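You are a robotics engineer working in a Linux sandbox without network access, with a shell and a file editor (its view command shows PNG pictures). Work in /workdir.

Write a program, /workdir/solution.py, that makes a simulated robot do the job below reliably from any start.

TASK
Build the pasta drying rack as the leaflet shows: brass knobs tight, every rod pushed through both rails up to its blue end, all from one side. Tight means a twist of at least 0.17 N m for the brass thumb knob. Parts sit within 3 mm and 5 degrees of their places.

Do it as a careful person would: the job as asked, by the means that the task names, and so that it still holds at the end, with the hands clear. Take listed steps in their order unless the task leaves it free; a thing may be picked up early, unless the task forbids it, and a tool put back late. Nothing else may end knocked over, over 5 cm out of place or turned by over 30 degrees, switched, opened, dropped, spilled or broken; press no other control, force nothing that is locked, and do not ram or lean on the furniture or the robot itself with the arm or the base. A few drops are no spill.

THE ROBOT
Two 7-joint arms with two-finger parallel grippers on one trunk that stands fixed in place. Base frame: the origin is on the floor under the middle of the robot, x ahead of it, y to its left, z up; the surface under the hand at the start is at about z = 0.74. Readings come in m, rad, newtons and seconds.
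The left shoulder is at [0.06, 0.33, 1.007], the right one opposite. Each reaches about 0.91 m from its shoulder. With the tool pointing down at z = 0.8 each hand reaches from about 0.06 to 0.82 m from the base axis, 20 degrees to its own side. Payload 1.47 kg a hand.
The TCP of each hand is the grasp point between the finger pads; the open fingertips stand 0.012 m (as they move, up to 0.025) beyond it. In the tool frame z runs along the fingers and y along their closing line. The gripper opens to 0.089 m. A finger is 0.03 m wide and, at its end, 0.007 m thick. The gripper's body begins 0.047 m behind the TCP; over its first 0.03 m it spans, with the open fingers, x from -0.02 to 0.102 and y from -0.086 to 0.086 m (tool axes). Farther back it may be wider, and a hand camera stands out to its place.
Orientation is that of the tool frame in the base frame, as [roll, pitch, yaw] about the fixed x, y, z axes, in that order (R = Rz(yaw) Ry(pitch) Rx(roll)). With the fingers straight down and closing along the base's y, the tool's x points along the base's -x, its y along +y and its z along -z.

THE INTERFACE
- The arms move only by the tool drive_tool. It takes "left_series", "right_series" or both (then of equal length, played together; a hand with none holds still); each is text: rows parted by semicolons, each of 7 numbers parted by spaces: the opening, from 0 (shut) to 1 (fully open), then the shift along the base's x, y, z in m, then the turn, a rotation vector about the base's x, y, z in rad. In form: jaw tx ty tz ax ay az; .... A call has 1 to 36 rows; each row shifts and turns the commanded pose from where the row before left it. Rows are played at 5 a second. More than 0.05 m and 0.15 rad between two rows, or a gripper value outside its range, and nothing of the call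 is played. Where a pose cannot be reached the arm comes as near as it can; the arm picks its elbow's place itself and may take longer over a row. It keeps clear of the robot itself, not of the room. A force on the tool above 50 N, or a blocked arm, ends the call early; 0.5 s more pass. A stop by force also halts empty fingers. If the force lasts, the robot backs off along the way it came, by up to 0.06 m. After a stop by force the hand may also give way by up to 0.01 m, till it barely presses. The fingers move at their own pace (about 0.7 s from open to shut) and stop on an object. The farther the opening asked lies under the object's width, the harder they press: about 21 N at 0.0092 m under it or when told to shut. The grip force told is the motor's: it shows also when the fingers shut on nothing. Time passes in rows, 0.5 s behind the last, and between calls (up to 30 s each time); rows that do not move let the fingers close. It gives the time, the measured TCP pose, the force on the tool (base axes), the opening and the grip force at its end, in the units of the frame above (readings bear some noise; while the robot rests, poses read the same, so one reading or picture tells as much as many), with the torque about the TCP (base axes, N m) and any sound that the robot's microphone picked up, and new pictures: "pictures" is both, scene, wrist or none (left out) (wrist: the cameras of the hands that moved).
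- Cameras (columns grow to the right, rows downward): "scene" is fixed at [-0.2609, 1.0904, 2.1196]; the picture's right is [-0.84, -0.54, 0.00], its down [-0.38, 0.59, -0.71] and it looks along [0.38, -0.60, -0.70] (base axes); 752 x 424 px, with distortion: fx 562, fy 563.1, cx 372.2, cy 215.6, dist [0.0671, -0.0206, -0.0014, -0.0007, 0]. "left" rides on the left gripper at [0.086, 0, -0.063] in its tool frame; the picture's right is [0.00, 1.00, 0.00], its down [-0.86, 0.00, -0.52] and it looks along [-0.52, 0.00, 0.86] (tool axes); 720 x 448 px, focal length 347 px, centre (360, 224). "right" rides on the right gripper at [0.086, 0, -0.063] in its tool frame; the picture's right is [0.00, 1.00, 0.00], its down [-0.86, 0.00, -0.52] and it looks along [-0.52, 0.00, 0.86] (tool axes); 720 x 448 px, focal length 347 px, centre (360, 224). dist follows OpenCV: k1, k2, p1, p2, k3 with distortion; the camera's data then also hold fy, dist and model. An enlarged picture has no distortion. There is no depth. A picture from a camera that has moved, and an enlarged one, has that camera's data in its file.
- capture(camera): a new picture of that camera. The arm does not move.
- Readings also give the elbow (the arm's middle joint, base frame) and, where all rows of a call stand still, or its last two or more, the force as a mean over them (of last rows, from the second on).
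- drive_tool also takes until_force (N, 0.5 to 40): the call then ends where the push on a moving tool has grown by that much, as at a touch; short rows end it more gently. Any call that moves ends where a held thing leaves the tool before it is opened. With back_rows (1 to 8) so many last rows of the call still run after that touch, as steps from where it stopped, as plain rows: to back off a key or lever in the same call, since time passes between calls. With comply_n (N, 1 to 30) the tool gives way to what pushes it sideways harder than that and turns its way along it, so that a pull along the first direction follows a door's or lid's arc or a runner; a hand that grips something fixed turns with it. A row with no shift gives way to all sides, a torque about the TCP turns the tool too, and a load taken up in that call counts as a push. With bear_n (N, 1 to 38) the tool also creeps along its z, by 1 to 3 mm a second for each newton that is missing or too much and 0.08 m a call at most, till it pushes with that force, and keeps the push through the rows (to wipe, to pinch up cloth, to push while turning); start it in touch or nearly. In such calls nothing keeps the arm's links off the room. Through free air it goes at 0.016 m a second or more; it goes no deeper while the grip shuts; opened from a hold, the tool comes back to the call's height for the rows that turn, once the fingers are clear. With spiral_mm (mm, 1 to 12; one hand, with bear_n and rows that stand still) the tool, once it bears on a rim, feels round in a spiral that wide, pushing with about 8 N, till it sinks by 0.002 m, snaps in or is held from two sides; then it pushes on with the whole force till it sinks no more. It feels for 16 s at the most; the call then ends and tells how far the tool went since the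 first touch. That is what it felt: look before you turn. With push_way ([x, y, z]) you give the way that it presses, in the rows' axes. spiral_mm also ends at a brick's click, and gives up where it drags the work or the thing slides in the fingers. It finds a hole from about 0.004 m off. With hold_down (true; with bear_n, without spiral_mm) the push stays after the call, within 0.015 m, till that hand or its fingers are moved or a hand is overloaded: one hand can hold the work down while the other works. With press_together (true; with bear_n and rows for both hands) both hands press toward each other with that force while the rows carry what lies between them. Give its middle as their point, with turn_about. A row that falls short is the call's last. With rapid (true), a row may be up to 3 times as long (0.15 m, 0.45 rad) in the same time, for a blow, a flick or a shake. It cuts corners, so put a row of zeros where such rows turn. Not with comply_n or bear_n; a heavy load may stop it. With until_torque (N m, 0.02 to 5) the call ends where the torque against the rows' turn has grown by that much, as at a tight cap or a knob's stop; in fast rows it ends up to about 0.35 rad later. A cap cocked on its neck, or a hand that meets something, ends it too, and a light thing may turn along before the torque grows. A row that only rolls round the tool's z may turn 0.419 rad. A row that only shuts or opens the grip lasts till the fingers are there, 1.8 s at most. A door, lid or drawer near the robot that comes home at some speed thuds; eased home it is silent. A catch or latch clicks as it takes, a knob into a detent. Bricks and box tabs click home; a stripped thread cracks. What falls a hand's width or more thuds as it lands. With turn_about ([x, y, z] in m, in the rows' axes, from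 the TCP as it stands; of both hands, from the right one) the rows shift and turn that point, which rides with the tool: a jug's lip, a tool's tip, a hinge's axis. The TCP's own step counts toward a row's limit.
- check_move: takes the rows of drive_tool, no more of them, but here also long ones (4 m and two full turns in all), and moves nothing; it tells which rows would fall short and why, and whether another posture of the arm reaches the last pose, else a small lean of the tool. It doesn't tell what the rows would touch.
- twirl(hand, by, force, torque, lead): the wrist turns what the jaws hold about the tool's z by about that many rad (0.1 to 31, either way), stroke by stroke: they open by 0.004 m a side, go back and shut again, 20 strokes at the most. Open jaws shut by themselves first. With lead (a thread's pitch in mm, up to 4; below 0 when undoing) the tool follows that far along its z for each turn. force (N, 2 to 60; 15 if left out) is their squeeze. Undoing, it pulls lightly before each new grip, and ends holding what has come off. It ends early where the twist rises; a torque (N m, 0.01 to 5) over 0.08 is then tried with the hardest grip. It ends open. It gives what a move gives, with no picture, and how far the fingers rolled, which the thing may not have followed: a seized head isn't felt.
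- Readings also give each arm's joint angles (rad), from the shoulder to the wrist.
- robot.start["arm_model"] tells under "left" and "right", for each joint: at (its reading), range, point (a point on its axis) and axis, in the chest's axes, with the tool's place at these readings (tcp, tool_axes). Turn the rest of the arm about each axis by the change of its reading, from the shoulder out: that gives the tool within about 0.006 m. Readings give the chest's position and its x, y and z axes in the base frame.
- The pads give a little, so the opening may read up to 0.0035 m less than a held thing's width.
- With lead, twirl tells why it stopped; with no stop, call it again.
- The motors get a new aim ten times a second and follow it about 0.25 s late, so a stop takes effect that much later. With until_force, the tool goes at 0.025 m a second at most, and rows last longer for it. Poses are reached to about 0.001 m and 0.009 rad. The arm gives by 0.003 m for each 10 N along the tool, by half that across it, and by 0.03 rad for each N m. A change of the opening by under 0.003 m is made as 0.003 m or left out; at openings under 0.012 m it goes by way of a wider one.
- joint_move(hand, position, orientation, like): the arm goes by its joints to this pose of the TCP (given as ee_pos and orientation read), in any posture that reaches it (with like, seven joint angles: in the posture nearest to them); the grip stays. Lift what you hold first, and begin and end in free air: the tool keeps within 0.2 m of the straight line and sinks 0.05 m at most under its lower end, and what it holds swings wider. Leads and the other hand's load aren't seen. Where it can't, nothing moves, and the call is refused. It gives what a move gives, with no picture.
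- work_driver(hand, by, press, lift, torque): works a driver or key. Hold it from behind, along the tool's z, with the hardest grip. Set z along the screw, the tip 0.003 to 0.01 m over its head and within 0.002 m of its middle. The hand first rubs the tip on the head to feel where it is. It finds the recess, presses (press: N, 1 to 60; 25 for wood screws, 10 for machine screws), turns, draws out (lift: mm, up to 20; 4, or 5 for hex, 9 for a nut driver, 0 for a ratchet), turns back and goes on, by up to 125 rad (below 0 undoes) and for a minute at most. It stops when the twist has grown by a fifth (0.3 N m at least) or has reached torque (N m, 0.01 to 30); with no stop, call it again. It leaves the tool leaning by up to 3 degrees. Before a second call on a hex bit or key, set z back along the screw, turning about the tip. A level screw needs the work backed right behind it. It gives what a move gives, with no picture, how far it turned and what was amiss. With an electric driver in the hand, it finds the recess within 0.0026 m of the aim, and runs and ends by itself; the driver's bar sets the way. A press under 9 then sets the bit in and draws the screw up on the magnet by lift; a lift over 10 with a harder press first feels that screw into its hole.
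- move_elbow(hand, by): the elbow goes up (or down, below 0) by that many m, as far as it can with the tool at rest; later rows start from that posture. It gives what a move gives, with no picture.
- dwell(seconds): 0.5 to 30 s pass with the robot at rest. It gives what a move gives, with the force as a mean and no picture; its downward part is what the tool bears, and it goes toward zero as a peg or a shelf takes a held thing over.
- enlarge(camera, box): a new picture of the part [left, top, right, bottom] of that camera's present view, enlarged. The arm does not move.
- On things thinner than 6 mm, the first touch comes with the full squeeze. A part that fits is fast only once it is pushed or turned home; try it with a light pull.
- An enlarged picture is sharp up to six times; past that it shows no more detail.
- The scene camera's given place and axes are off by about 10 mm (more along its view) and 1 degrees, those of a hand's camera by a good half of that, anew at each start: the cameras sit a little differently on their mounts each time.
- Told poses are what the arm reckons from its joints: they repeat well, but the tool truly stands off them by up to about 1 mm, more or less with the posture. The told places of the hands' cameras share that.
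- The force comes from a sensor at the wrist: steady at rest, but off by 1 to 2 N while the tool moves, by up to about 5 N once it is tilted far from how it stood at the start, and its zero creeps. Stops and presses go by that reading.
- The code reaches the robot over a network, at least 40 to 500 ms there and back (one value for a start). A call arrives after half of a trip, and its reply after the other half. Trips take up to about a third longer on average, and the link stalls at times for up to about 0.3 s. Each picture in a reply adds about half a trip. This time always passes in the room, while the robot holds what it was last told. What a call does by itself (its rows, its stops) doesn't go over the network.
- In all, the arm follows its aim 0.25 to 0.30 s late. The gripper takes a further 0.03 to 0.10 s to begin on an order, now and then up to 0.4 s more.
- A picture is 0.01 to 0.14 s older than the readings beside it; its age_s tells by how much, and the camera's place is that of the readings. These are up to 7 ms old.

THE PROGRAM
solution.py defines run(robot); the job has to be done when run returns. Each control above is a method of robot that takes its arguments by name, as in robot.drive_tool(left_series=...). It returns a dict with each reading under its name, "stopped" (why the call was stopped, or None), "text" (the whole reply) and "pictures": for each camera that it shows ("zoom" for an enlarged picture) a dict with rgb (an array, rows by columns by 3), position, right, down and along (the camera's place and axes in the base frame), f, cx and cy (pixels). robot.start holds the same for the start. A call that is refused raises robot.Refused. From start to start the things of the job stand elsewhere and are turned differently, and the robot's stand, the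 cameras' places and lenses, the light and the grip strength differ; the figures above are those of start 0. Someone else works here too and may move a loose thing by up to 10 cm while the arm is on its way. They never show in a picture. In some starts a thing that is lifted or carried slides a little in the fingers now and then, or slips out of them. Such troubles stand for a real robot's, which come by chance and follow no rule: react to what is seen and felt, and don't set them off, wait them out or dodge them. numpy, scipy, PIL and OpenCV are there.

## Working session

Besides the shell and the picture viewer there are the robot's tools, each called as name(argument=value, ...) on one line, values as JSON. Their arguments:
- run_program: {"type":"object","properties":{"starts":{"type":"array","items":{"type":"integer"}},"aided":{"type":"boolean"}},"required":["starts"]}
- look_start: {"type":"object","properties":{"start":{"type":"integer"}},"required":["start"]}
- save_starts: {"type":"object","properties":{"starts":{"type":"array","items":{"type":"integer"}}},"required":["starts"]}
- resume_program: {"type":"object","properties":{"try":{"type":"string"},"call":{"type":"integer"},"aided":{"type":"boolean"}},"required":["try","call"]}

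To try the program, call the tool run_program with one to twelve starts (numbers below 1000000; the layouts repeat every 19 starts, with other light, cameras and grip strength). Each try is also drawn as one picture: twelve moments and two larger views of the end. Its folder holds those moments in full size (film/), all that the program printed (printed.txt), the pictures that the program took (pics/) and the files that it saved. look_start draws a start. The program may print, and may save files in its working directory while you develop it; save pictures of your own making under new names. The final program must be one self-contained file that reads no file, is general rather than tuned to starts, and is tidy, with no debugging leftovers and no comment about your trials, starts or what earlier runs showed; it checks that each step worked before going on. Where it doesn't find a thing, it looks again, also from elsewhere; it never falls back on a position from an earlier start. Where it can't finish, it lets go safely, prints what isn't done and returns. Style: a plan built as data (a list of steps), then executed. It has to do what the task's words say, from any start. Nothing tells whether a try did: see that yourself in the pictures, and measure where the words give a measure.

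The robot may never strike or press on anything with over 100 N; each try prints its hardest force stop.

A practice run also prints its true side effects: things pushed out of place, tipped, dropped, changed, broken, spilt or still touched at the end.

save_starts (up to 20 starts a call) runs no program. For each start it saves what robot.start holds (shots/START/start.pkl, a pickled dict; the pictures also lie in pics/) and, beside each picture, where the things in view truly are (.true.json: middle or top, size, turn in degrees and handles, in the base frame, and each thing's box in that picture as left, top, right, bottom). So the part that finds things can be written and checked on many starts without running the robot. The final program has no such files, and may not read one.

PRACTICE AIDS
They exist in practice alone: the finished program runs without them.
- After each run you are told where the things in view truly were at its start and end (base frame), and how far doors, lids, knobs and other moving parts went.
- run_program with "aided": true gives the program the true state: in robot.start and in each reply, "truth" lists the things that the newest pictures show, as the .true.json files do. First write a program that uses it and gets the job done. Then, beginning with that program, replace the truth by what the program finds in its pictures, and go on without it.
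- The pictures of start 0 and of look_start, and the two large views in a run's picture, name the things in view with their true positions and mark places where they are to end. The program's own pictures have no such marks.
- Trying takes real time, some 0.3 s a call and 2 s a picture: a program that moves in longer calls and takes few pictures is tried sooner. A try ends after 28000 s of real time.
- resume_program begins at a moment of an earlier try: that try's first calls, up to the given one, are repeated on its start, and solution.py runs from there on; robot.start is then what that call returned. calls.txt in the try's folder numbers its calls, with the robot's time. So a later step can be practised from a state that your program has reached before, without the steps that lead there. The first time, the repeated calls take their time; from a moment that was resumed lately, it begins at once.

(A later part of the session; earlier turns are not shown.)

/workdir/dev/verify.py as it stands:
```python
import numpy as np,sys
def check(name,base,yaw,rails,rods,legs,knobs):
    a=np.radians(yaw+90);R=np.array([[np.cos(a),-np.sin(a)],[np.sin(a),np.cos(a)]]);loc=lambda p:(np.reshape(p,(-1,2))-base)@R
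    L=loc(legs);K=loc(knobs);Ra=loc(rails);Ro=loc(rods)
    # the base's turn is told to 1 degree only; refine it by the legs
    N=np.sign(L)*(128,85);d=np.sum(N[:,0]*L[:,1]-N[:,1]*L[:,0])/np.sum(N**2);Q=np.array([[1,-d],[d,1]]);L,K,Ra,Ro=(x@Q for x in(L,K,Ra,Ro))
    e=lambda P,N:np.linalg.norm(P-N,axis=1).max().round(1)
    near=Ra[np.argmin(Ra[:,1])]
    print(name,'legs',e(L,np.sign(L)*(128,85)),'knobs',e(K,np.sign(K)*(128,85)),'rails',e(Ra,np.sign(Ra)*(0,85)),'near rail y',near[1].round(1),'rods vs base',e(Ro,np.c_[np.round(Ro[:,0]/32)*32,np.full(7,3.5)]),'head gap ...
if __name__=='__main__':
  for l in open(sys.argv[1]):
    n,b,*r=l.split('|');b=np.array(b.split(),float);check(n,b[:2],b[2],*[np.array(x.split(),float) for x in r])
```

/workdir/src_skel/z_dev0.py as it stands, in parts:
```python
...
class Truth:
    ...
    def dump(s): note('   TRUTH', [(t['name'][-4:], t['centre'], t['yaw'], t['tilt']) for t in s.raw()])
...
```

```bash
cd /workdir; sed -n 1251,1581p solution.py
```

```text
        picks = {thing: puts if job in self.mounted else self.grips(thing, self.obstacles(thing)) for thing in things}
        onward = {(arm, grasp): Put(cost, pose, twist=inverse(goal) @ pose)
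                  for (arm, grasp), (cost, pose) in puts.items() if grasp.mounts}
        for _ in range(3):
            options = [(cost + onward[key].cost + handicap(*key, part), key, thing, pose)
                       for thing, grips in picks.items() for key, (cost, pose) in grips.items() if key in onward]
            if options:
                _, (arm, grasp), thing, thing.pose = min(options, key=lambda option: option[0])
                put = onward[arm, grasp]
                self.tried += [thing.pose @ grasp.pose, put.pose @ grasp.pose]
                return Hold(arm, grasp, thing, put)
            stopovers = stopovers or [self.grips(Thing(part, pose), self.obstacles()) for pose in self.stopovers(part)]
            onward = by_stopovers(stopovers, onward)
        raise Mishap(f"no {part.name} lies within reach")

    def approach(self, hold):
        self.use(hold.arm).opening = hold.grasp.width + MARGIN
        self.travel(hold.arm, hold.tool(hold.thing.part.standoff))
        return hold.arm.look()

    def inspect(self, thing, view, spread=RESTING, leeway=0.01):
        """Corrects the thing's pose by a close view."""
        pivot = level_pivot(thing)
        found = locate([thing], [view], self.obstacles(thing), spread, pivot)
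        if not found or np.linalg.norm(thing.middle() - origin(pivot)) > leeway:
            raise Mishap(f"the {thing.part.name} is not where it was")

    def grip(self, hold):
        arm, part = hold.arm, hold.thing.part
        if arm.feel([hold.tool()], 8) and distance(arm.pose(), hold.tool()) > 0.003:
            raise Mishap(f"the fingers met something beside the {part.name}")
        arm.set_fingers(0)
        if abs(arm.reading("finger_gap") - hold.grasp.width) > 0.003:
            raise Mishap(f"the {part.name} is not between the fingers")
        planned = inverse(hold.grasp.pose)
        off = origin(inverse(arm.pose()) @ hold.thing.pose) - origin(planned)
        arm.load, self.source = Thing(part, shift(off[0], 0, off[2]) @ planned), hold.thing.pose

    def pick(self, hold):
        arm, thing = hold.arm, hold.thing
        thing.stray = True
        if thing.part is RAIL:      # its ends show only from the side
            roll = wrap(arm.roll(hold.tool()) % 180 - 90)
            self.inspect(thing, self.look_at(arm, thing.middle(), roll, 25, 0.24))
            self.inspect(thing, self.approach(hold), (0.5, *RESTING[1:]), 0.004)
        else:
            self.inspect(thing, self.approach(hold))
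        self.grip(hold)
        self.loose.remove(thing)
        arm.go(LIFT @ arm.aim, step=0.015)

    def fetch(self, job):
        """Takes a part so that it can be mounted; one that lies awkwardly is first laid down another way."""
        part = job[0]
        things = [thing for thing in self.loose if thing.part is part]
        if not things:
            raise Lack(f"no {part.name} is to be found")
        for _ in range(4):
            hold = self.plan_hold(things, job)
            self.pick(hold)
            if hold.put.twist is not None:
                return hold
            self.put_down(hold.arm, hold.put.pose)
            things = [Thing(part, shift(z=-0.004) @ hold.put.pose, stray=True)]
            if part is KNOB:        # it may topple
                spot = shift(*things[0].middle()[:2], TABLE_TOP)
                things = [self.examine(lying_ways(part, spot, part.rests[0][1]))[1]]
            self.loose += things
        raise Mishap(f"the {part.name} can't be gripped as it should")

    def put_down(self, arm, pose):
        tool = pose @ inverse(arm.load.pose)
        self.travel(arm, LIFT @ tool)
        arm.push(tool, np.array([0, 0, -1]), 0.04, -0.01)
        self.release(arm, 0.05)

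    def release(self, arm, back):
        arm.load = None
        arm.set_fingers(min(arm.reading("finger_gap") + MARGIN, FULL_OPENING))
        arm.back_off(back)

    # Putting it in its place.

    def sight_load(self, arm, job, target):
        """Measures how the part sits in the hand; gives a view, and an enlarged one of its tip and the target."""
        part, view = job[0], arm.look()
        held = Thing(part, view.tool @ arm.load.pose)
        ends = np.vstack([end + 0.012 * CUBE for end in (place(held.pose, part.tip), target)])
        views, across = [view, arm.zoom(view, ends)], view.tool[:3, 1]
        normal = unit(np.cross(held.pose[:3, 0], across))
        pivot = frame(np.column_stack([np.cross(across, normal), across, normal]), place(view.tool, (0, 0, 0.012)))
        level, down, pitch = part.slide
        motion, share = fit([held], views, self.rack(job), (level, 0.5, down, 0.3, pitch, 0.5), pivot)
        if share < FOUND:           # it won't go back into its holder
            aside = self.bare_spot(part, 0.3 * arm.sign) - Thing(part, self.source).middle()[:2]
            self.source = shift(*aside) @ self.source
            raise Mishap(f"the {part.name} sits badly in the fingers")
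        arm.load.pose, arm.aim = inverse(view.tool) @ motion @ held.pose, arm.pose()
        return views

    def sight_seat(self, job, view):
        """The seat's pose. On top of the legs, which have some play, the parts there tell it."""
        goal, rack = self.seat(job), self.rack(job)
        near = [thing for thing in rack
                if thing.part in (LEG, RAIL) and clearance(origin(goal)[None], 0, [thing]) < 0.025]
        if near:
            others = view.arm.carried() + [thing for thing in rack if thing not in near]
            motion, share = fit(near, [view], others, (*1.2 - 1.1 * np.abs(job[0].way), 0.1, 0.1, 0.2), goal)
            goal = motion @ goal if share > FOUND else goal
        return goal

    def line_up(self, hold, job):
        """Hovers before the seat and measures both the part in the hand and the seat; gives the part's goal."""
        arm, part, twist, found = hold.arm, job[0], hold.put.twist, False

        def hover():
            return self.seat(job) @ twist @ shift(*part.hover) @ inverse(arm.load.pose)

        for _ in range(4):
            self.travel(arm, hover())
            view, enlarged = self.sight_load(arm, job, place(self.seat(job, part.entry) @ twist, part.tip))
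            if self.track_rack([view]) < TRACKED and not found:
                found = self.find_rack(arm)
            elif distance(arm.aim, hover()) < 0.012:
                return self.sight_seat(job, enlarged) @ twist
        raise Mishap(f"the {part.name} can't be lined up")

    def push(self, arm, job, goal):
        """Pushes the held part in till it is home, or nearly so for a rod; tells whether it got there."""
        part = job[0]
        try:
            tool, way = goal @ inverse(arm.load.pose), goal[:3, :3] @ part.way
            if arm.push(tool, way, part.entry + 0.003, part.leave or -0.005) > part.slack and part in (LEG, KNOB):
                arm.feel_for_hole()
        finally:
            self.mounted[job] = shortfall(arm.carried()[0], goal)
        return -0.004 < self.mounted[job] < part.leave + part.slack

    def draw_out(self, arm, job):
        """Draws the held part out of the rack; tells whether it came."""
        start, way = arm.aim, arm.carried()[0].pose[:3, :3] @ job[0].way
        out = shift(*(self.mounted[job] - job[0].entry - 0.012) * way) @ start
        if all(arm.feel([out], TOUCH) for _ in range(3)):
            self.mounted[job] += distance(start, arm.aim)
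            return False
        del self.mounted[job]
        return True

    def insert(self, hold, job):
        arm, part = hold.arm, job[0]
        for detour in part.search:
            goal = self.line_up(hold, job) @ detour
            arm.go(*[goal @ shift(*-(part.entry + gap) * np.array(part.way)) @ inverse(arm.load.pose)
                     for gap in (0.012, 0.005)])
            if self.push(arm, job, goal) or not self.draw_out(arm, job):
                return
        raise Mishap(f"the {part.name} does not go in")

    def mount(self, part, slot):
        """Brings a part home; one that is in the rack already is pressed home, or else put in anew."""
        self.job = job = part, slot
        if job in self.mounted:
            hold = self.plan_hold([Thing(part, self.seat(job))], job)
            hold.thing.pose = self.seat(job, self.mounted[job]) @ hold.put.twist
            if self.settle(job, self.approach(hold)):
                return
            hold.thing.pose = self.seat(job, self.mounted[job]) @ hold.put.twist
            self.approach(hold)
            self.grip(hold)
            if not self.draw_out(hold.arm, job):
                raise Mishap(f"the {part.name} sticks")
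        else:
            hold = self.fetch(job)
        self.insert(hold, job)
        self.release(hold.arm, part.standoff)
        if not self.settle(job, hold.arm.look()):
            raise Mishap(f"the {part.name} does not go home")

    def settle(self, job, view):
        """Sees whether a part is home and presses it if it is not; tells whether it is home then."""
        part, arm = job[0], view.arm
        for again in (False, True):
            goal = self.measure(job, arm.look() if again else view)
            home = self.mounted[job] < part.slack and (again or not part.leave)
            if home or -0.011 < self.press(arm, job, goal) < part.slack:
                self.mounted[job] = 0.0
                return True
        return False

    def measure(self, job, view):
        """Measures how far short of its seat a part is, by other views if this one doesn't tell; gives the seat."""
        part, way, arm = job[0], np.array(job[0].way), view.arm
        self.mounted.setdefault(job, 0.0)
        for roll in (None, 50, -50):
            if roll is not None:
                view = self.look_at(arm, origin(self.seat(job, self.mounted[job])), roll, 15, 0.22)
            if self.track_rack([view]) < TRACKED and roll == 50:
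                self.find_rack(arm)
            goal = self.sight_seat(job, view)
            for short in (self.mounted[job], 0):
                thing = Thing(part, goal @ shift(*-short * way))
                if locate([thing], [view], self.rack(job), (*0.5 + 4 * np.abs(way), 0.4, 0.4, 0.4), thing.pose):
                    self.mounted[job] = shortfall(thing, goal)
                    return goal
        del self.mounted[job]
        raise Mishap(f"the {part.name} is not in its place")

    def press(self, arm, job, goal):
        """Presses a part along its way with the shut fingertips; gives how far short of the goal it stays."""
        part, short, way = job[0], self.mounted[job], goal[:3, :3] @ job[0].way
        attitude = (arm.aim if abs(arm.aim[2, 1]) < 0.7 else arm.facing(origin(goal), 0, 15))[:3, :3]
        corner = 0.015 * np.sign(np.round(way @ attitude[:, 0], 1))
        pose = frame(attitude, place(goal, part.tail)) @ shift(x=-corner, z=-FINGERTIP)
        arm.set_fingers(0)
        self.travel(arm, shift(*-(short + 0.012) * way) @ pose)
        self.mounted[job] = arm.push(pose, way, short + 0.008, -0.012)
        arm.back_off(0.03)
        return self.mounted[job]

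    # Screwing a knob down.

    def tighten(self, corner):
        """Runs a knob down by long strokes, twists it up to the torque and checks that it sits on the rail."""
        job, opening = (KNOB, corner), 0.035
        if job not in self.mounted:
            self.mount(*job)
        above = place(self.seat(job), (0, 0, 0.03))
        arm = min(self.arms.values(), key=lambda a: max(a.stretch(tool_pose(above, 0)), 0.625 * (a.side == "right")))
        arm.opening = opening
        self.travel(self.use(arm), arm.within_reach(shift(z=0.028) @ arm.facing(above, STROKE / 2)))
        goal = self.measure(job, arm.look())
        short = np.clip(self.mounted[job], -THREAD_LENGTH, 0)
        pose = arm.facing(place(goal, (0, 0, short + 0.013)), STROKE / 2)
        self.travel(arm, shift(z=0.02) @ pose)
        if arm.feel([pose], 6):
            raise Mishap("the fingers met the knob")
        for _ in range(int((THREAD_LENGTH + short) / THREAD_PITCH * 360 / STROKE)):
            stroke = [arm.aim @ turn(z=roll) for roll in np.linspace(0, STROKE, 12)]
            if arm.play(stroke, [0] * 12, until_torque=0.1):
                break
            sunk = shift(z=-THREAD_PITCH * STROKE / 360)
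            arm.play(stroke[-1:] + [sunk @ pose for pose in stroke[::-1]], [opening] * 13)
        tight = any(arm.twirl(12, TIGHT) for _ in range(3))
        arm.back_off(0.025)
        self.mounted[job] = -THREAD_LENGTH / 2
        down = short < -0.004 or -0.011 < self.press(arm, job, goal) < -0.002
        if not (tight and down):
            raise Mishap("the knob is not tight on the rail")

    # Ending, and starting over.

    def straighten(self):
        """Pressing the rods may tip the rail at their heads, as its legs have play; a pinch on a knob rights it."""
        arm, job = self.arms["right"], (KNOB, (-1, -1))
        straddle = seat(*job) @ turn(z=180) @ rim_pinch(-0.011, 0)
        for _ in range(3):
            arm.opening = 0.04
            self.travel(self.use(arm), LIFT @ self.base @ straddle)
            views = [arm.look()]
            tracked = self.track_rack(views) > TRACKED
            upright = self.base @ seat(*job)
            motion, share = fit([Thing(KNOB, upright)], views, self.rack(job), (2, 2, 1, 0.1, 0.1, 0.2))
            if not tracked or share < FOUND:
                raise Mishap("the rack is not where it was")
            if abs(origin(inverse(upright) @ motion @ upright)[1]) < 0.0015:
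                return
            if arm.feel([self.base @ straddle], 6):
                raise Mishap("the fingers met the knob")
            arm.set_fingers(0)
            self.release(arm, 0.04)
        raise Mishap("the rack leans")

    def finish(self):
        for arm in self.arms.values():
            self.park(arm)

    def let_go(self):
        """Sets down what a hand still holds where it was taken, unless it is in the rack; draws the hands back."""
        for arm in self.arms.values():
            if arm.load and arm.reading("finger_gap") > 0.003 and not overlaps(arm.carried()[0], self.rack()):
                with suppress(Mishap):
                    self.put_down(arm, self.source)
            arm.load = None
            if distance(arm.aim, arm.rest) > 0.01:
                with suppress(Mishap):
                    self.release(arm, 0.05 * (arm.aim[2, 3] < 1.0))

    def attempt(self, step, *details):
        """Carries out one step, with fresh looks after each mishap; tells whether it was done."""
        self.tried, mishaps = [], []
        while len(mishaps) < 8 and mishaps.count(Lack) < 3:
            try:
                if mishaps and self.surveys:
                    self.survey()
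                step(self, *details)
                return True
            except (Mishap, self.robot.Refused) as mishap:
                print(f"Trouble in {step.__name__}: {mishap}")
                mishaps.append(type(mishap))
                self.tried = [] if isinstance(mishap, Slip) else self.tried
                self.let_go()
        return False


PLAN = [
    ("raise the hands", Builder.get_ready),
    ("find the base", Builder.find_base),
    *[(f"calibrate the {side} camera", Builder.calibrate, side) for side in ("left", "right")],
    ("find the parts", Builder.survey),
    ("note their holders", Builder.note_holders),
    ("bring the base within reach", Builder.draw_in),
    *[(f"leg {corner}", Builder.mount, LEG, corner) for corner in CORNERS],
    *[(f"rail {side}", Builder.mount, RAIL, side) for side in (-1, 1)],
    *[step for corner in CORNERS for step in ((f"knob {corner}", Builder.mount, KNOB, corner),
                                              (f"tighten knob {corner}", Builder.tighten, corner))],
    *[(f"rod {hole}", Builder.mount, ROD, hole) for hole in HOLES],
    # Rods creep back while later ones are pushed in, so each is measured and pressed home once more.
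    *[(f"check rod {hole}", Builder.mount, ROD, hole) for hole in HOLES],
    ("straighten the rack", Builder.straighten),
    ("clear the hands", Builder.finish),
]


def run(robot):
    builder = Builder(robot)
    for index, (_, *step) in enumerate(PLAN):
        if not builder.attempt(*step):
            builder.attempt(Builder.finish)
            print("Not done:", ", ".join(name for name, *_ in PLAN[index:-1]))
            return
    print("The rack is built.")
```

```bash
cd /workdir; python3 - <<'E'
import re,ast
s=open('solution.py').read()
t=re.sub(r'\n+(# -{20,} )',r'\n\n\n\1',s)
assert ast.dump(ast.parse(s))==ast.dump(ast.parse(t))
open('solution.py','w').write(t)
E
cp solution.py versions/final_b.py; grep -n "open(\|pickle\|truth\|Dev\b" solution.py; python3 -m pyflakes solution.py 2>&1 | head; md5sum solution.py
```

```text
python3.13: No module named pyflakes
bb2c621ec870a63daa9eb282a29fba5e  solution.py
```

run_program(starts=[300,301,302,303,304,305,306,307,308,309,310,311])

```text
start 300: the program ran to its end; ended at 1304 s after 468 calls; force stops 0; side effects: none; picture: runs/026_start300/film.png
truly, at the start (base frame, m): pasta rack base middle [0.611, 0.089, 0.754], turned -101.0 degrees; rack leg middle [0.508, 0.495, 0.836], turned -90.0 degrees; rack leg middle [0.568, 0.495, 0.836], turned -90.0 degrees; rack leg middle [0.628, 0.495, 0.836], turned -90.0 degrees; rack leg middle [0.688, 0.495, 0.836], turned -90.0 degrees; rack rail middle [0.579, 0.285, 0.753], turned -95.0 degrees; rack rail middle [0.582, 0.368, 0.753], turned -99.0 degrees; drying rod middle [0.444, -0.187, 0.759], turned 180.0 degrees; drying rod middle [0.486, -0.187, 0.759], turned 180.0 degrees; drying rod middle [0.526, -0.187, 0.759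], turned 0.0 degrees; drying rod middle [0.57, -0.187, 0.759], turned 180.0 degrees; drying rod middle [0.61, -0.187, 0.759], turned 0.0 degrees; drying rod middle [0.654, -0.187, 0.759], turned 180.0 degrees; drying rod middle [0.696, -0.187, 0.759], turned 180.0 degrees; brass thumb knob middle [0.393, 0.355, 0.747], turned 34.0 degrees; brass thumb knob middle [0.826, 0.457, 0.747], turned 70.0 degrees
truly, at the end (base frame, m): pasta rack base middle [0.528, 0.097, 0.754], turned -99.0 degrees; rack leg middle [0.641, -0.008, 0.84], turned -101.0 degrees; rack leg middle [0.669, 0.16, 0.84], turned -102.0 degrees; rack leg middle [0.388, 0.034, 0.84], turned -102.0 degrees; rack leg middle [0.416, 0.201, 0.84], turned -102.0 degrees; rack rail middle [0.543, 0.181, 0.906], turned -99.0 degrees; rack rail middle [0.515, 0.012, 0.906], turned -100.0 degrees; drying rod middle [0.624, 0.084, 0.905], turned 171.0 degrees; drying rod middle [0.592, 0.089, 0.905], turned 171.0 degrees; drying rod middle [0.561, 0.094, 0.905], turned -9.0 degrees; drying rod middle [0.529, 0.1, 0.905], turned 171.0 degrees; drying rod middle [0.498, 0.105, 0.905], turned -9.0 degrees; drying rod middle [0.466, 0.11, 0.905], turned 171.0 degrees; drying rod middle [0.434, 0.116, 0.905], turned -9.0 degrees; brass thumb knob middle [0.641, -0.008, 0.926], turned 7.0 degrees; brass thumb knob middle [0.416, 0.201, 0.926], turned 11.0 degrees
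The rack is built.

start 301: the program ran to its end; ended at 1465 s after 539 calls; force stops 0; side effects: none; picture: runs/026_start301/film.png
truly, at the start (base frame, m): pasta rack base middle [0.435, -0.025, 0.754], turned -93.0 degrees; rack leg middle [0.408, 0.345, 0.836], turned -90.0 degrees; rack leg middle [0.468, 0.345, 0.836], turned -90.0 degrees; rack leg middle [0.528, 0.345, 0.836], turned -90.0 degrees; rack leg middle [0.588, 0.345, 0.836], turned -90.0 degrees; rack rail middle [0.499, 0.14, 0.753], turned -86.0 degrees; rack rail middle [0.477, 0.215, 0.753], turned -90.0 degrees; drying rod middle [0.344, -0.337, 0.759], turned 180.0 degrees; drying rod middle [0.386, -0.337, 0.759], turned 180.0 degrees; drying rod middle [0.426, -0.337, 0.759], turned 0.0 degrees; drying rod middle [0.47, -0.337, 0.759], turned 180.0 degrees; drying rod middle [0.51, -0.337, 0.759], turned 0.0 degrees; drying rod middle [0.554, -0.337, 0.759], turned 180.0 degrees; drying rod middle [0.596, -0.337, 0.759], turned 180.0 degrees; brass thumb knob middle [0.541, 0.431, 0.747], turned 166.0 degrees; brass thumb knob middle [0.329, 0.299, 0.747], turned 56.0 degrees
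truly, at the end (base frame, m): pasta rack base middle [0.435, -0.025, 0.754], turned -93.0 degrees; rack leg middle [0.559, -0.116, 0.84], turned -94.0 degrees; rack leg middle [0.567, 0.054, 0.84], turned -95.0 degrees; rack leg middle [0.303, -0.103, 0.84], turned 175.0 degrees; rack leg middle [0.312, 0.067, 0.84], turned 175.0 degrees; rack rail middle [0.44, 0.06, 0.906], turned -93.0 degrees; rack rail middle [0.431, -0.11, 0.906], turned -93.0 degrees; drying rod middle [0.532, -0.027, 0.905], turned 177.0 degrees; drying rod middle [0.5, -0.025, 0.905], turned 177.0 degrees; drying rod middle [0.468, -0.024, 0.905], turned -3.0 degrees; drying rod middle [0.436, -0.022, 0.905], turned 177.0 degrees; drying rod middle [0.404, -0.02, 0.905], turned -3.0 degrees; drying rod middle [0.372, -0.019, 0.905], turned 177.0 degrees; drying rod middle [0.34, -0.017, 0.905], turned -3.0 degrees; brass thumb knob middle [0.559, -0.115, 0.926], turned 110.0 degrees; brass thumb knob middle [0.312, 0.067, 0.926], turned 37.0 degrees
Trouble in mount: the part slipped out of the fingers
Trouble in mount: the part slipped out of the fingers
The rack is built.

start 302: the program ran to its end; ended at 1143 s after 453 calls; force stops 0; side effects: none; picture: runs/026_start302/film.png
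truly, at the start (base frame, m): pasta rack base middle [0.538, 0.011, 0.754], turned -88.0 degrees; rack leg middle [0.458, 0.445, 0.836], turned -90.0 degrees; rack leg middle [0.518, 0.445, 0.836], turned -90.0 degrees; rack leg middle [0.578, 0.445, 0.836], turned -90.0 degrees; rack leg middle [0.638, 0.445, 0.836], turned -90.0 degrees; rack rail middle [0.559, 0.23, 0.753], turned -89.0 degrees; rack rail middle [0.582, 0.286, 0.753], turned -88.0 degrees; drying rod middle [0.394, -0.237, 0.759], turned 180.0 degrees; drying rod middle [0.436, -0.237, 0.759], turned 180.0 degrees; drying rod middle [0.476, -0.237, 0.759], turned 0.0 degrees; drying rod middle [0.52, -0.237, 0.759], turned 180.0 degrees; drying rod middle [0.56, -0.237, 0.759], turned 0.0 degrees; drying rod middle [0.604, -0.237, 0.759], turned 180.0 degrees; drying rod middle [0.646, -0.237, 0.759], turned 180.0 degrees; brass thumb knob middle [0.375, 0.28, 0.747], turned -50.0 degrees; brass thumb knob middle [0.648, 0.5, 0.747], turned -27.0 degrees
truly, at the end (base frame, m): pasta rack base middle [0.538, 0.011, 0.754], turned -88.0 degrees; rack leg middle [0.669, -0.069, 0.84], turned -90.0 degrees; rack leg middle [0.662, 0.101, 0.84], turned -90.0 degrees; rack leg middle [0.414, -0.079, 0.84], turned 180.0 degrees; rack leg middle [0.407, 0.09, 0.84], turned -90.0 degrees; rack rail middle [0.542, -0.075, 0.906], turned -88.0 degrees; rack rail middle [0.535, 0.096, 0.906], turned -88.0 degrees; drying rod middle [0.634, 0.018, 0.905], turned -178.0 degrees; drying rod middle [0.602, 0.016, 0.905], turned 2.0 degrees; drying rod middle [0.57, 0.015, 0.905], turned 2.0 degrees; drying rod middle [0.538, 0.014, 0.905], turned -177.0 degrees; drying rod middle [0.506, 0.012, 0.905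], turned 2.0 degrees; drying rod middle [0.474, 0.011, 0.905], turned 2.0 degrees; drying rod middle [0.442, 0.01, 0.905], turned 2.0 degrees; brass thumb knob middle [0.414, -0.079, 0.926], turned -67.0 degrees; brass thumb knob middle [0.407, 0.09, 0.926], turned -103.0 degrees
The rack is built.

start 303: the program ran to its end; ended at 1750 s after 603 calls; force stops 0; side effects: none; picture: runs/026_start303/film.png
truly, at the start (base frame, m): pasta rack base middle [0.486, -0.044, 0.754], turned -82.0 degrees; rack leg middle [0.458, 0.345, 0.836], turned -90.0 degrees; rack leg middle [0.518, 0.345, 0.836], turned -90.0 degrees; rack leg middle [0.578, 0.345, 0.836], turned -90.0 degrees; rack leg middle [0.638, 0.345, 0.836], turned -90.0 degrees; rack rail middle [0.487, 0.135, 0.753], turned -87.0 degrees; rack rail middle [0.478, 0.195, 0.753], turned -87.0 degrees; drying rod middle [0.394, -0.337, 0.759], turned 180.0 degrees; drying rod middle [0.436, -0.337, 0.759], turned 180.0 degrees; drying rod middle [0.476, -0.337, 0.759], turned 0.0 degrees; drying rod middle [0.52, -0.337, 0.759], turned 180.0 degrees; drying rod middle [0.56, -0.337, 0.759], turned 0.0 degrees; drying rod middle [0.604, -0.337, 0.759], turned 180.0 degrees; drying rod middle [0.646, -0.337, 0.759], turned 180.0 degrees; brass thumb knob middle [0.558, 0.455, 0.747], turned 58.0 degrees; brass thumb knob middle [0.67, 0.138, 0.747], turned -17.0 degrees
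truly, at the end (base frame, m): pasta rack base middle [0.486, -0.044, 0.754], turned -82.0 degrees; rack leg middle [0.624, -0.111, 0.84], turned -174.0 degrees; rack leg middle [0.601, 0.058, 0.84], turned -85.0 degrees; rack leg middle [0.37, -0.145, 0.84], turned -174.0 degrees; rack leg middle [0.347, 0.023, 0.84], turned -175.0 degrees; rack rail middle [0.475, 0.041, 0.906], turned -82.0 degrees; rack rail middle [0.498, -0.129, 0.906], turned -82.0 degrees; drying rod middle [0.581, -0.028, 0.905], turned -172.0 degrees; drying rod middle [0.549, -0.032, 0.905], turned -172.0 degrees; drying rod middle [0.517, -0.037, 0.905], turned 8.0 degrees; drying rod middle [0.486, -0.041, 0.905], turned -172.0 degrees; drying rod middle [0.454, -0.045, 0.905], turned 8.0 degrees; drying rod middle [0.422, -0.05, 0.905], turned 8.0 degrees; drying rod middle [0.391, -0.054, 0.905], turned 8.0 degrees; brass thumb knob middle [0.601, 0.058, 0.926], turned 27.0 degrees; brass thumb knob middle [0.37, -0.145, 0.926], turned -14.0 degrees
Trouble in mount: the fingers met something beside the rail
Trouble in mount: the rod does not go in
The rack is built.

start 304: the program ran to its end; ended at 1142 s after 450 calls; force stops 0; side effects: none; picture: runs/026_start304/film.png
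truly, at the start (base frame, m): pasta rack base middle [0.504, -0.007, 0.754], turned -104.0 degrees; rack leg middle [0.408, 0.395, 0.836], turned -90.0 degrees; rack leg middle [0.468, 0.395, 0.836], turned -90.0 degrees; rack leg middle [0.528, 0.395, 0.836], turned -90.0 degrees; rack leg middle [0.588, 0.395, 0.836], turned -90.0 degrees; rack rail middle [0.487, 0.182, 0.753], turned -87.0 degrees; rack rail middle [0.532, 0.248, 0.753], turned -87.0 degrees; drying rod middle [0.344, -0.287, 0.759], turned 180.0 degrees; drying rod middle [0.386, -0.287, 0.759], turned 180.0 degrees; drying rod middle [0.426, -0.287, 0.759], turned 0.0 degrees; drying rod middle [0.47, -0.287, 0.759], turned 180.0 degrees; drying rod middle [0.51, -0.287, 0.759], turned 0.0 degrees; drying rod middle [0.554, -0.287, 0.759], turned 180.0 degrees; drying rod middle [0.596, -0.287, 0.759], turned 180.0 degrees; brass thumb knob middle [0.416, 0.459, 0.747], turned -19.0 degrees; brass thumb knob middle [0.348, 0.365, 0.747], turned -41.0 degrees
truly, at the end (base frame, m): pasta rack base middle [0.504, -0.007, 0.754], turned -104.0 degrees; rack leg middle [0.608, -0.12, 0.84], turned -105.0 degrees; rack leg middle [0.649, 0.044, 0.84], turned -106.0 degrees; rack leg middle [0.36, -0.058, 0.84], turned -106.0 degrees; rack leg middle [0.401, 0.106, 0.84], turned -106.0 degrees; rack rail middle [0.484, -0.088, 0.906], turned -104.0 degrees; rack rail middle [0.525, 0.075, 0.906], turned -104.0 degrees; drying rod middle [0.598, -0.026, 0.905], turned 166.0 degrees; drying rod middle [0.567, -0.018, 0.905], turned -14.0 degrees; drying rod middle [0.536, -0.01, 0.905], turned -14.0 degrees; drying rod middle [0.505, -0.002, 0.905], turned 166.0 degrees; drying rod middle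 [0.443, 0.013, 0.905], turned 166.0 degrees; drying rod middle [0.412, 0.021, 0.905], turned -14.0 degrees; brass thumb knob middle [0.608, -0.12, 0.926], turned -68.0 degrees; brass thumb knob middle [0.36, -0.058, 0.926], turned -75.0 degrees; brass thumb knob middle [0.649, 0.044, 0.926], turned -45.0 degrees
The rack is built.

start 305: the program ran to its end; ended at 2016 s after 712 calls; force stops 0; side effects: none; picture: runs/026_start305/film.png
truly, at the start (base frame, m): pasta rack base middle [0.437, -0.077, 0.754], turned -84.0 degrees; rack leg middle [0.408, 0.345, 0.836], turned -90.0 degrees; rack leg middle [0.468, 0.345, 0.836], turned -90.0 degrees; rack leg middle [0.528, 0.345, 0.836], turned -90.0 degrees; rack leg middle [0.588, 0.345, 0.836], turned -90.0 degrees; rack rail middle [0.446, 0.11, 0.753], turned -92.0 degrees; rack rail middle [0.422, 0.171, 0.753], turned -81.0 degrees; drying rod middle [0.344, -0.337, 0.759], turned 180.0 degrees; drying rod middle [0.386, -0.337, 0.759], turned 180.0 degrees; drying rod middle [0.426, -0.337, 0.759], turned 0.0 degrees; drying rod middle [0.47, -0.337, 0.759], turned 180.0 degrees; drying rod middle [0.51, -0.337, 0.759], turned 0.0 degrees; drying rod middle [0.554, -0.337, 0.759], turned 180.0 degrees; drying rod middle [0.596, -0.337, 0.759], turned 180.0 degrees; brass thumb knob middle [0.595, 0.442, 0.747], turned 177.0 degrees; brass thumb knob middle [0.378, 0.265, 0.747], turned 23.0 degrees
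truly, at the end (base frame, m): pasta rack base middle [0.437, -0.077, 0.754], turned -84.0 degrees; rack leg middle [0.555, 0.021, 0.84], turned -86.0 degrees; rack leg middle [0.573, -0.148, 0.84], turned -176.0 degrees; rack leg middle [0.319, -0.176, 0.84], turned -176.0 degrees; rack leg middle [0.3, -0.007, 0.84], turned -176.0 degrees; rack rail middle [0.428, 0.007, 0.906], turned -84.0 degrees; rack rail middle [0.446, -0.162, 0.906], turned -83.0 degrees; drying rod middle [0.532, -0.063, 0.905], turned -174.0 degrees; drying rod middle [0.5, -0.067, 0.905], turned -174.0 degrees; drying rod middle [0.469, -0.07, 0.905], turned 6.0 degrees; drying rod middle [0.437, -0.074, 0.905], turned -174.0 degrees; drying rod middle [0.405, -0.078, 0.905], turned 6.0 degrees; drying rod middle [0.373, -0.081, 0.905], turned -174.0 degrees; drying rod middle [0.342, -0.085, 0.905], turned 6.0 degrees; brass thumb knob middle [0.319, -0.176, 0.926], turned -76.0 degrees; brass thumb knob middle [0.555, 0.021, 0.926], turned -104.0 degrees
Trouble in mount: the part slipped out of the fingers
Trouble in mount: the knob is not where it was
Trouble in mount: the part slipped out of the fingers
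Trouble in mount: the part slipped out of the fingers
Trouble in mount: the left hand can't reach its aim
The rack is built.

start 306: the program ran to its end; ended at 1262 s after 500 calls; force stops 0; side effects: none; picture: runs/026_start306/film.png
truly, at the start (base frame, m): pasta rack base middle [0.532, -0.046, 0.754], turned -83.0 degrees; rack leg middle [0.508, 0.345, 0.836], turned -90.0 degrees; rack leg middle [0.568, 0.345, 0.836], turned -90.0 degrees; rack leg middle [0.628, 0.345, 0.836], turned -90.0 degrees; rack leg middle [0.688, 0.345, 0.836], turned -90.0 degrees; rack rail middle [0.593, 0.136, 0.753], turned -81.0 degrees; rack rail middle [0.539, 0.213, 0.753], turned -95.0 degrees; drying rod middle [0.444, -0.337, 0.759], turned 180.0 degrees; drying rod middle [0.486, -0.337, 0.759], turned 180.0 degrees; drying rod middle [0.526, -0.337, 0.759], turned 0.0 degrees; drying rod middle [0.57, -0.337, 0.759], turned 180.0 degrees; drying rod middle [0.61, -0.337, 0.759], turned 0.0 degrees; drying rod middle [0.654, -0.337, 0.759], turned 180.0 degrees; drying rod middle [0.696, -0.337, 0.759], turned 180.0 degrees; brass thumb knob middle [0.431, 0.319, 0.747], turned -153.0 degrees; brass thumb knob middle [0.806, 0.309, 0.747], turned -89.0 degrees
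truly, at the end (base frame, m): pasta rack base middle [0.532, -0.046, 0.754], turned -83.0 degrees; rack leg middle [0.669, -0.115, 0.84], turned -86.0 degrees; rack leg middle [0.65, 0.054, 0.84], turned -85.0 degrees; rack leg middle [0.415, -0.145, 0.84], turned -176.0 degrees; rack leg middle [0.395, 0.024, 0.84], turned -176.0 degrees; rack rail middle [0.523, 0.039, 0.906], turned -84.0 degrees; rack rail middle [0.543, -0.131, 0.906], turned -83.0 degrees; drying rod middle [0.628, -0.032, 0.905], turned -173.0 degrees; drying rod middle [0.596, -0.036, 0.905], turned -173.0 degrees; drying rod middle [0.564, -0.039, 0.905], turned 7.0 degrees; drying rod middle [0.469, -0.05, 0.905], turned -173.0 degrees; drying rod middle [0.437, -0.054, 0.905], turned 7.0 degrees; drying rod middle [0.532, -0.043, 0.905], turned 7.0 degrees; drying rod middle [0.5, -0.047, 0.905], turned 7.0 degrees; brass thumb knob middle [0.415, -0.145, 0.926], turned -133.0 degrees; brass thumb knob middle [0.669, -0.116, 0.926], turned 124.0 degrees
Trouble in mount: the knob is not where it was
The rack is built.

start 307: the program ran to its end; ended at 1418 s after 531 calls; force stops 0; side effects: none; picture: runs/026_start307/film.png
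truly, at the start (base frame, m): pasta rack base middle [0.569, 0.012, 0.754], turned -92.0 degrees; rack leg middle [0.508, 0.445, 0.836], turned -90.0 degrees; rack leg middle [0.568, 0.445, 0.836], turned -90.0 degrees; rack leg middle [0.628, 0.445, 0.836], turned -90.0 degrees; rack leg middle [0.688, 0.445, 0.836], turned -90.0 degrees; rack rail middle [0.386, 0.021, 0.753], turned 179.0 degrees; rack rail middle [0.533, 0.318, 0.753], turned -89.0 degrees; drying rod middle [0.444, -0.237, 0.759], turned 180.0 degrees; drying rod middle [0.486, -0.237, 0.759], turned 180.0 degrees; drying rod middle [0.526, -0.237, 0.759], turned 0.0 degrees; drying rod middle [0.57, -0.237, 0.759], turned 180.0 degrees; drying rod middle [0.61, -0.237, 0.759], turned 0.0 degrees; drying rod middle [0.654, -0.237, 0.759], turned 180.0 degrees; drying rod middle [0.696, -0.237, 0.759], turned 180.0 degrees; brass thumb knob middle [0.711, 0.346, 0.747], turned 137.0 degrees; brass thumb knob middle [0.531, 0.367, 0.747], turned 70.0 degrees
truly, at the end (base frame, m): pasta rack base middle [0.569, 0.012, 0.754], turned -92.0 degrees; rack leg middle [0.695, -0.076, 0.84], turned -92.0 degrees; rack leg middle [0.699, 0.094, 0.84], turned -94.0 degrees; rack leg middle [0.439, -0.069, 0.84], turned -94.0 degrees; rack leg middle [0.444, 0.101, 0.84], turned -94.0 degrees; rack rail middle [0.572, 0.097, 0.906], turned -92.0 degrees; rack rail middle [0.566, -0.073, 0.906], turned -92.0 degrees; drying rod middle [0.665, 0.012, 0.905], turned 178.0 degrees; drying rod middle [0.633, 0.013, 0.905], turned 178.0 degrees; drying rod middle [0.601, 0.014, 0.905], turned -2.0 degrees; drying rod middle [0.569, 0.015, 0.905], turned 178.0 degrees; drying rod middle [0.537, 0.016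, 0.905], turned -2.0 degrees; drying rod middle [0.505, 0.017, 0.905], turned -2.0 degrees; drying rod middle [0.473, 0.018, 0.905], turned -2.0 degrees; brass thumb knob middle [0.439, -0.069, 0.926], turned 106.0 degrees; brass thumb knob middle [0.695, -0.076, 0.926], turned 3.0 degrees
Trouble in mount: the left hand can't reach its aim
Trouble in mount: the knob is not between the fingers
The rack is built.

start 308: the program ran to its end; ended at 1570 s after 602 calls; force stops 0; side effects: none; picture: runs/026_start308/film.png
truly, at the start (base frame, m): pasta rack base middle [0.599, 0.02, 0.754], turned -95.0 degrees; rack leg middle [0.508, 0.395, 0.836], turned -90.0 degrees; rack leg middle [0.568, 0.395, 0.836], turned -90.0 degrees; rack leg middle [0.628, 0.395, 0.836], turned -90.0 degrees; rack leg middle [0.688, 0.395, 0.836], turned -90.0 degrees; rack rail middle [0.563, 0.187, 0.753], turned -90.0 degrees; rack rail middle [0.649, 0.273, 0.753], turned -89.0 degrees; drying rod middle [0.444, -0.287, 0.759], turned 180.0 degrees; drying rod middle [0.486, -0.287, 0.759], turned 180.0 degrees; drying rod middle [0.526, -0.287, 0.759], turned 0.0 degrees; drying rod middle [0.57, -0.287, 0.759], turned 180.0 degrees; drying rod middle [0.61, -0.287, 0.759], turned 0.0 degrees; drying rod middle [0.654, -0.287, 0.759], turned 180.0 degrees; drying rod middle [0.696, -0.287, 0.759], turned 180.0 degrees; brass thumb knob middle [0.542, 0.34, 0.747], turned -50.0 degrees; brass thumb knob middle [0.534, 0.502, 0.747], turned -139.0 degrees
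truly, at the end (base frame, m): pasta rack base middle [0.556, 0.022, 0.754], turned -94.0 degrees; rack leg middle [0.677, -0.072, 0.84], turned -97.0 degrees; rack leg middle [0.69, 0.097, 0.84], turned -97.0 degrees; rack leg middle [0.422, -0.053, 0.84], turned -96.0 degrees; rack leg middle [0.434, 0.117, 0.84], turned 173.0 degrees; rack rail middle [0.549, -0.062, 0.906], turned -94.0 degrees; rack rail middle [0.563, 0.107, 0.906], turned -94.0 degrees; drying rod middle [0.652, 0.018, 0.905], turned 176.0 degrees; drying rod middle [0.62, 0.021, 0.905], turned 176.0 degrees; drying rod middle [0.588, 0.023, 0.905], turned -5.0 degrees; drying rod middle [0.556, 0.025, 0.905], turned 176.0 degrees; drying rod middle [0.524, 0.028, 0.905], turned -5.0 degrees; drying rod middle [0.492, 0.03, 0.905], turned 176.0 degrees; drying rod middle [0.46, 0.032, 0.905], turned -5.0 degrees; brass thumb knob middle [0.422, -0.053, 0.926], turned -144.0 degrees; brass thumb knob middle [0.69, 0.097, 0.926], turned 170.0 degrees
Trouble in mount: the part slipped out of the fingers
Trouble in mount: the part slipped out of the fingers
Trouble in mount: the part slipped out of the fingers
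The rack is built.

start 309: the program ran to its end; ended at 1374 s after 573 calls; force stops 0; side effects: none; picture: runs/026_start309/film.png
truly, at the start (base frame, m): pasta rack base middle [0.508, -0.057, 0.754], turned -93.0 degrees; rack leg middle [0.408, 0.345, 0.836], turned -90.0 degrees; rack leg middle [0.468, 0.345, 0.836], turned -90.0 degrees; rack leg middle [0.528, 0.345, 0.836], turned -90.0 degrees; rack leg middle [0.588, 0.345, 0.836], turned -90.0 degrees; rack rail middle [0.483, 0.116, 0.753], turned -93.0 degrees; rack rail middle [0.507, 0.17, 0.753], turned -86.0 degrees; drying rod middle [0.344, -0.337, 0.759], turned 180.0 degrees; drying rod middle [0.386, -0.337, 0.759], turned 180.0 degrees; drying rod middle [0.426, -0.337, 0.759], turned 0.0 degrees; drying rod middle [0.47, -0.337, 0.759], turned 180.0 degrees; drying rod middle [0.51, -0.337, 0.759], turned 0.0 degrees; drying rod middle [0.554, -0.337, 0.759], turned 180.0 degrees; drying rod middle [0.596, -0.337, 0.759], turned 180.0 degrees; brass thumb knob middle [0.453, 0.418, 0.747], turned 9.0 degrees; brass thumb knob middle [0.288, 0.379, 0.747], turned 109.0 degrees
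truly, at the end (base frame, m): pasta rack base middle [0.508, -0.057, 0.754], turned -93.0 degrees; rack leg middle [0.631, -0.149, 0.84], turned -96.0 degrees; rack leg middle [0.376, -0.135, 0.84], turned 174.0 degrees; rack leg middle [0.385, 0.035, 0.84], turned -96.0 degrees; rack rail middle [0.513, 0.027, 0.906], turned -93.0 degrees; rack rail middle [0.504, -0.143, 0.906], turned -93.0 degrees; drying rod middle [0.605, -0.06, 0.905], turned 177.0 degrees; drying rod middle [0.573, -0.058, 0.905], turned 177.0 degrees; drying rod middle [0.541, -0.056, 0.905], turned -3.0 degrees; drying rod middle [0.509, -0.054, 0.905], turned 177.0 degrees; drying rod middle [0.477, -0.053, 0.905], turned -3.0 degrees; drying rod middle [0.445, -0.051, 0.905], turned -3.0 degrees; drying rod middle [0.413, -0.049, 0.905], turned -3.0 degrees; brass thumb knob middle [0.631, -0.149, 0.926], turned -60.0 degrees; brass thumb knob middle [0.385, 0.035, 0.926], turned -34.0 degrees; brass thumb knob middle [0.376, -0.135, 0.926], turned -134.0 degrees
Trouble in straighten: the rack is not where it was
Trouble in straighten: the rack is not where it was
Trouble in straighten: the rack is not where it was
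Trouble in straighten: the rack is not where it was
Trouble in straighten: the rack is not where it was
The rack is built.

start 310: the program ran to its end; ended at 1141 s after 455 calls; force stops 0; side effects: none; picture: runs/026_start310/film.png
truly, at the start (base frame, m): pasta rack base middle [0.496, 0.035, 0.754], turned -83.0 degrees; rack leg middle [0.458, 0.445, 0.836], turned -90.0 degrees; rack leg middle [0.518, 0.445, 0.836], turned -90.0 degrees; rack leg middle [0.578, 0.445, 0.836], turned -90.0 degrees; rack leg middle [0.638, 0.445, 0.836], turned -90.0 degrees; rack rail middle [0.55, 0.254, 0.753], turned -88.0 degrees; rack rail middle [0.523, 0.295, 0.753], turned -90.0 degrees; drying rod middle [0.394, -0.237, 0.759], turned 180.0 degrees; drying rod middle [0.436, -0.237, 0.759], turned 180.0 degrees; drying rod middle [0.476, -0.237, 0.759], turned 0.0 degrees; drying rod middle [0.52, -0.237, 0.759], turned 180.0 degrees; drying rod middle [0.56, -0.237, 0.759], turned 0.0 degrees; drying rod middle [0.604, -0.237, 0.759], turned 180.0 degrees; drying rod middle [0.646, -0.237, 0.759], turned 180.0 degrees; brass thumb knob middle [0.341, 0.321, 0.747], turned -36.0 degrees; brass thumb knob middle [0.792, 0.291, 0.747], turned 1.0 degrees
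truly, at the end (base frame, m): pasta rack base middle [0.496, 0.035, 0.754], turned -83.0 degrees; rack leg middle [0.634, -0.033, 0.84], turned -85.0 degrees; rack leg middle [0.613, 0.136, 0.84], turned -84.0 degrees; rack leg middle [0.379, -0.064, 0.84], turned -175.0 degrees; rack leg middle [0.359, 0.104, 0.84], turned -85.0 degrees; rack rail middle [0.486, 0.12, 0.906], turned -83.0 degrees; rack rail middle [0.507, -0.049, 0.906], turned -83.0 degrees; drying rod middle [0.592, 0.05, 0.905], turned -173.0 degrees; drying rod middle [0.56, 0.046, 0.905], turned -173.0 degrees; drying rod middle [0.528, 0.042, 0.905], turned 7.0 degrees; drying rod middle [0.496, 0.038, 0.905], turned -173.0 degrees; drying rod middle [0.464, 0.035, 0.905], turned 7.0 degrees; drying rod middle [0.433, 0.031, 0.905], turned 7.0 degrees; drying rod middle [0.401, 0.027, 0.905], turned 7.0 degrees; brass thumb knob middle [0.379, -0.064, 0.926], turned -63.0 degrees; brass thumb knob middle [0.359, 0.104, 0.926], turned -26.0 degrees
The rack is built.

start 311: the program ran to its end; ended at 1708 s after 578 calls; force stops 0; side effects: none; picture: runs/026_start311/film.png
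truly, at the start (base frame, m): pasta rack base middle [0.534, 0.036, 0.754], turned -95.0 degrees; rack leg middle [0.508, 0.395, 0.836], turned -90.0 degrees; rack leg middle [0.568, 0.395, 0.836], turned -90.0 degrees; rack leg middle [0.628, 0.395, 0.836], turned -90.0 degrees; rack leg middle [0.688, 0.395, 0.836], turned -90.0 degrees; rack rail middle [0.568, 0.195, 0.753], turned -87.0 degrees; rack rail middle [0.576, 0.236, 0.753], turned -91.0 degrees; drying rod middle [0.444, -0.287, 0.759], turned 180.0 degrees; drying rod middle [0.486, -0.287, 0.759], turned 180.0 degrees; drying rod middle [0.526, -0.287, 0.759], turned 0.0 degrees; drying rod middle [0.57, -0.287, 0.759], turned 180.0 degrees; drying rod middle [0.61, -0.287, 0.759], turned 0.0 degrees; drying rod middle [0.654, -0.287, 0.759], turned 180.0 degrees; drying rod middle [0.696, -0.287, 0.759], turned 180.0 degrees; brass thumb knob middle [0.448, 0.388, 0.747], turned 110.0 degrees; brass thumb knob middle [0.565, 0.445, 0.747], turned -101.0 degrees
truly, at the end (base frame, m): pasta rack base middle [0.534, 0.036, 0.754], turned -95.0 degrees; rack leg middle [0.653, -0.061, 0.84], turned -97.0 degrees; rack leg middle [0.669, 0.108, 0.84], turned -98.0 degrees; rack leg middle [0.398, -0.037, 0.84], turned -98.0 degrees; rack rail middle [0.526, -0.049, 0.906], turned -95.0 degrees; rack rail middle [0.541, 0.12, 0.906], turned -95.0 degrees; drying rod middle [0.444, -0.287, 0.759], turned 180.0 degrees; drying rod middle [0.486, -0.287, 0.759], turned 180.0 degrees; drying rod middle [0.526, -0.287, 0.759], turned 0.0 degrees; drying rod middle [0.57, -0.287, 0.759], turned 180.0 degrees; drying rod middle [0.61, -0.287, 0.759], turned 0.0 degrees; drying rod middle [0.654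, -0.287, 0.759], turned 180.0 degrees; drying rod middle [0.696, -0.287, 0.759], turned 180.0 degrees; brass thumb knob middle [0.447, 0.349, 0.747], turned -102.0 degrees; brass thumb knob middle [0.669, 0.108, 0.926], turned 155.0 degrees; brass thumb knob middle [0.653, -0.061, 0.926], turned -40.0 degrees
Trouble in mount: the part slipped out of the fingers
Trouble in mount: no knob lies within reach
Trouble in mount: no knob lies within reach
Trouble in mount: no knob lies within reach
Trouble in mount: no knob lies within reach
Trouble in mount: no knob lies within reach
Trouble in mount: no knob lies within reach
Trouble in mount: no knob lies within reach
Trouble in mount: no knob lies within reach
Not done: knob (-1, 1), tighten knob (-1, 1), rod 3, rod 2, rod 1, rod 0, rod -1, rod -2, rod -3, check rod 3, check rod 2, check rod 1, check rod 0, check rod -1, check rod -2, check rod -3, straighten the rack
```

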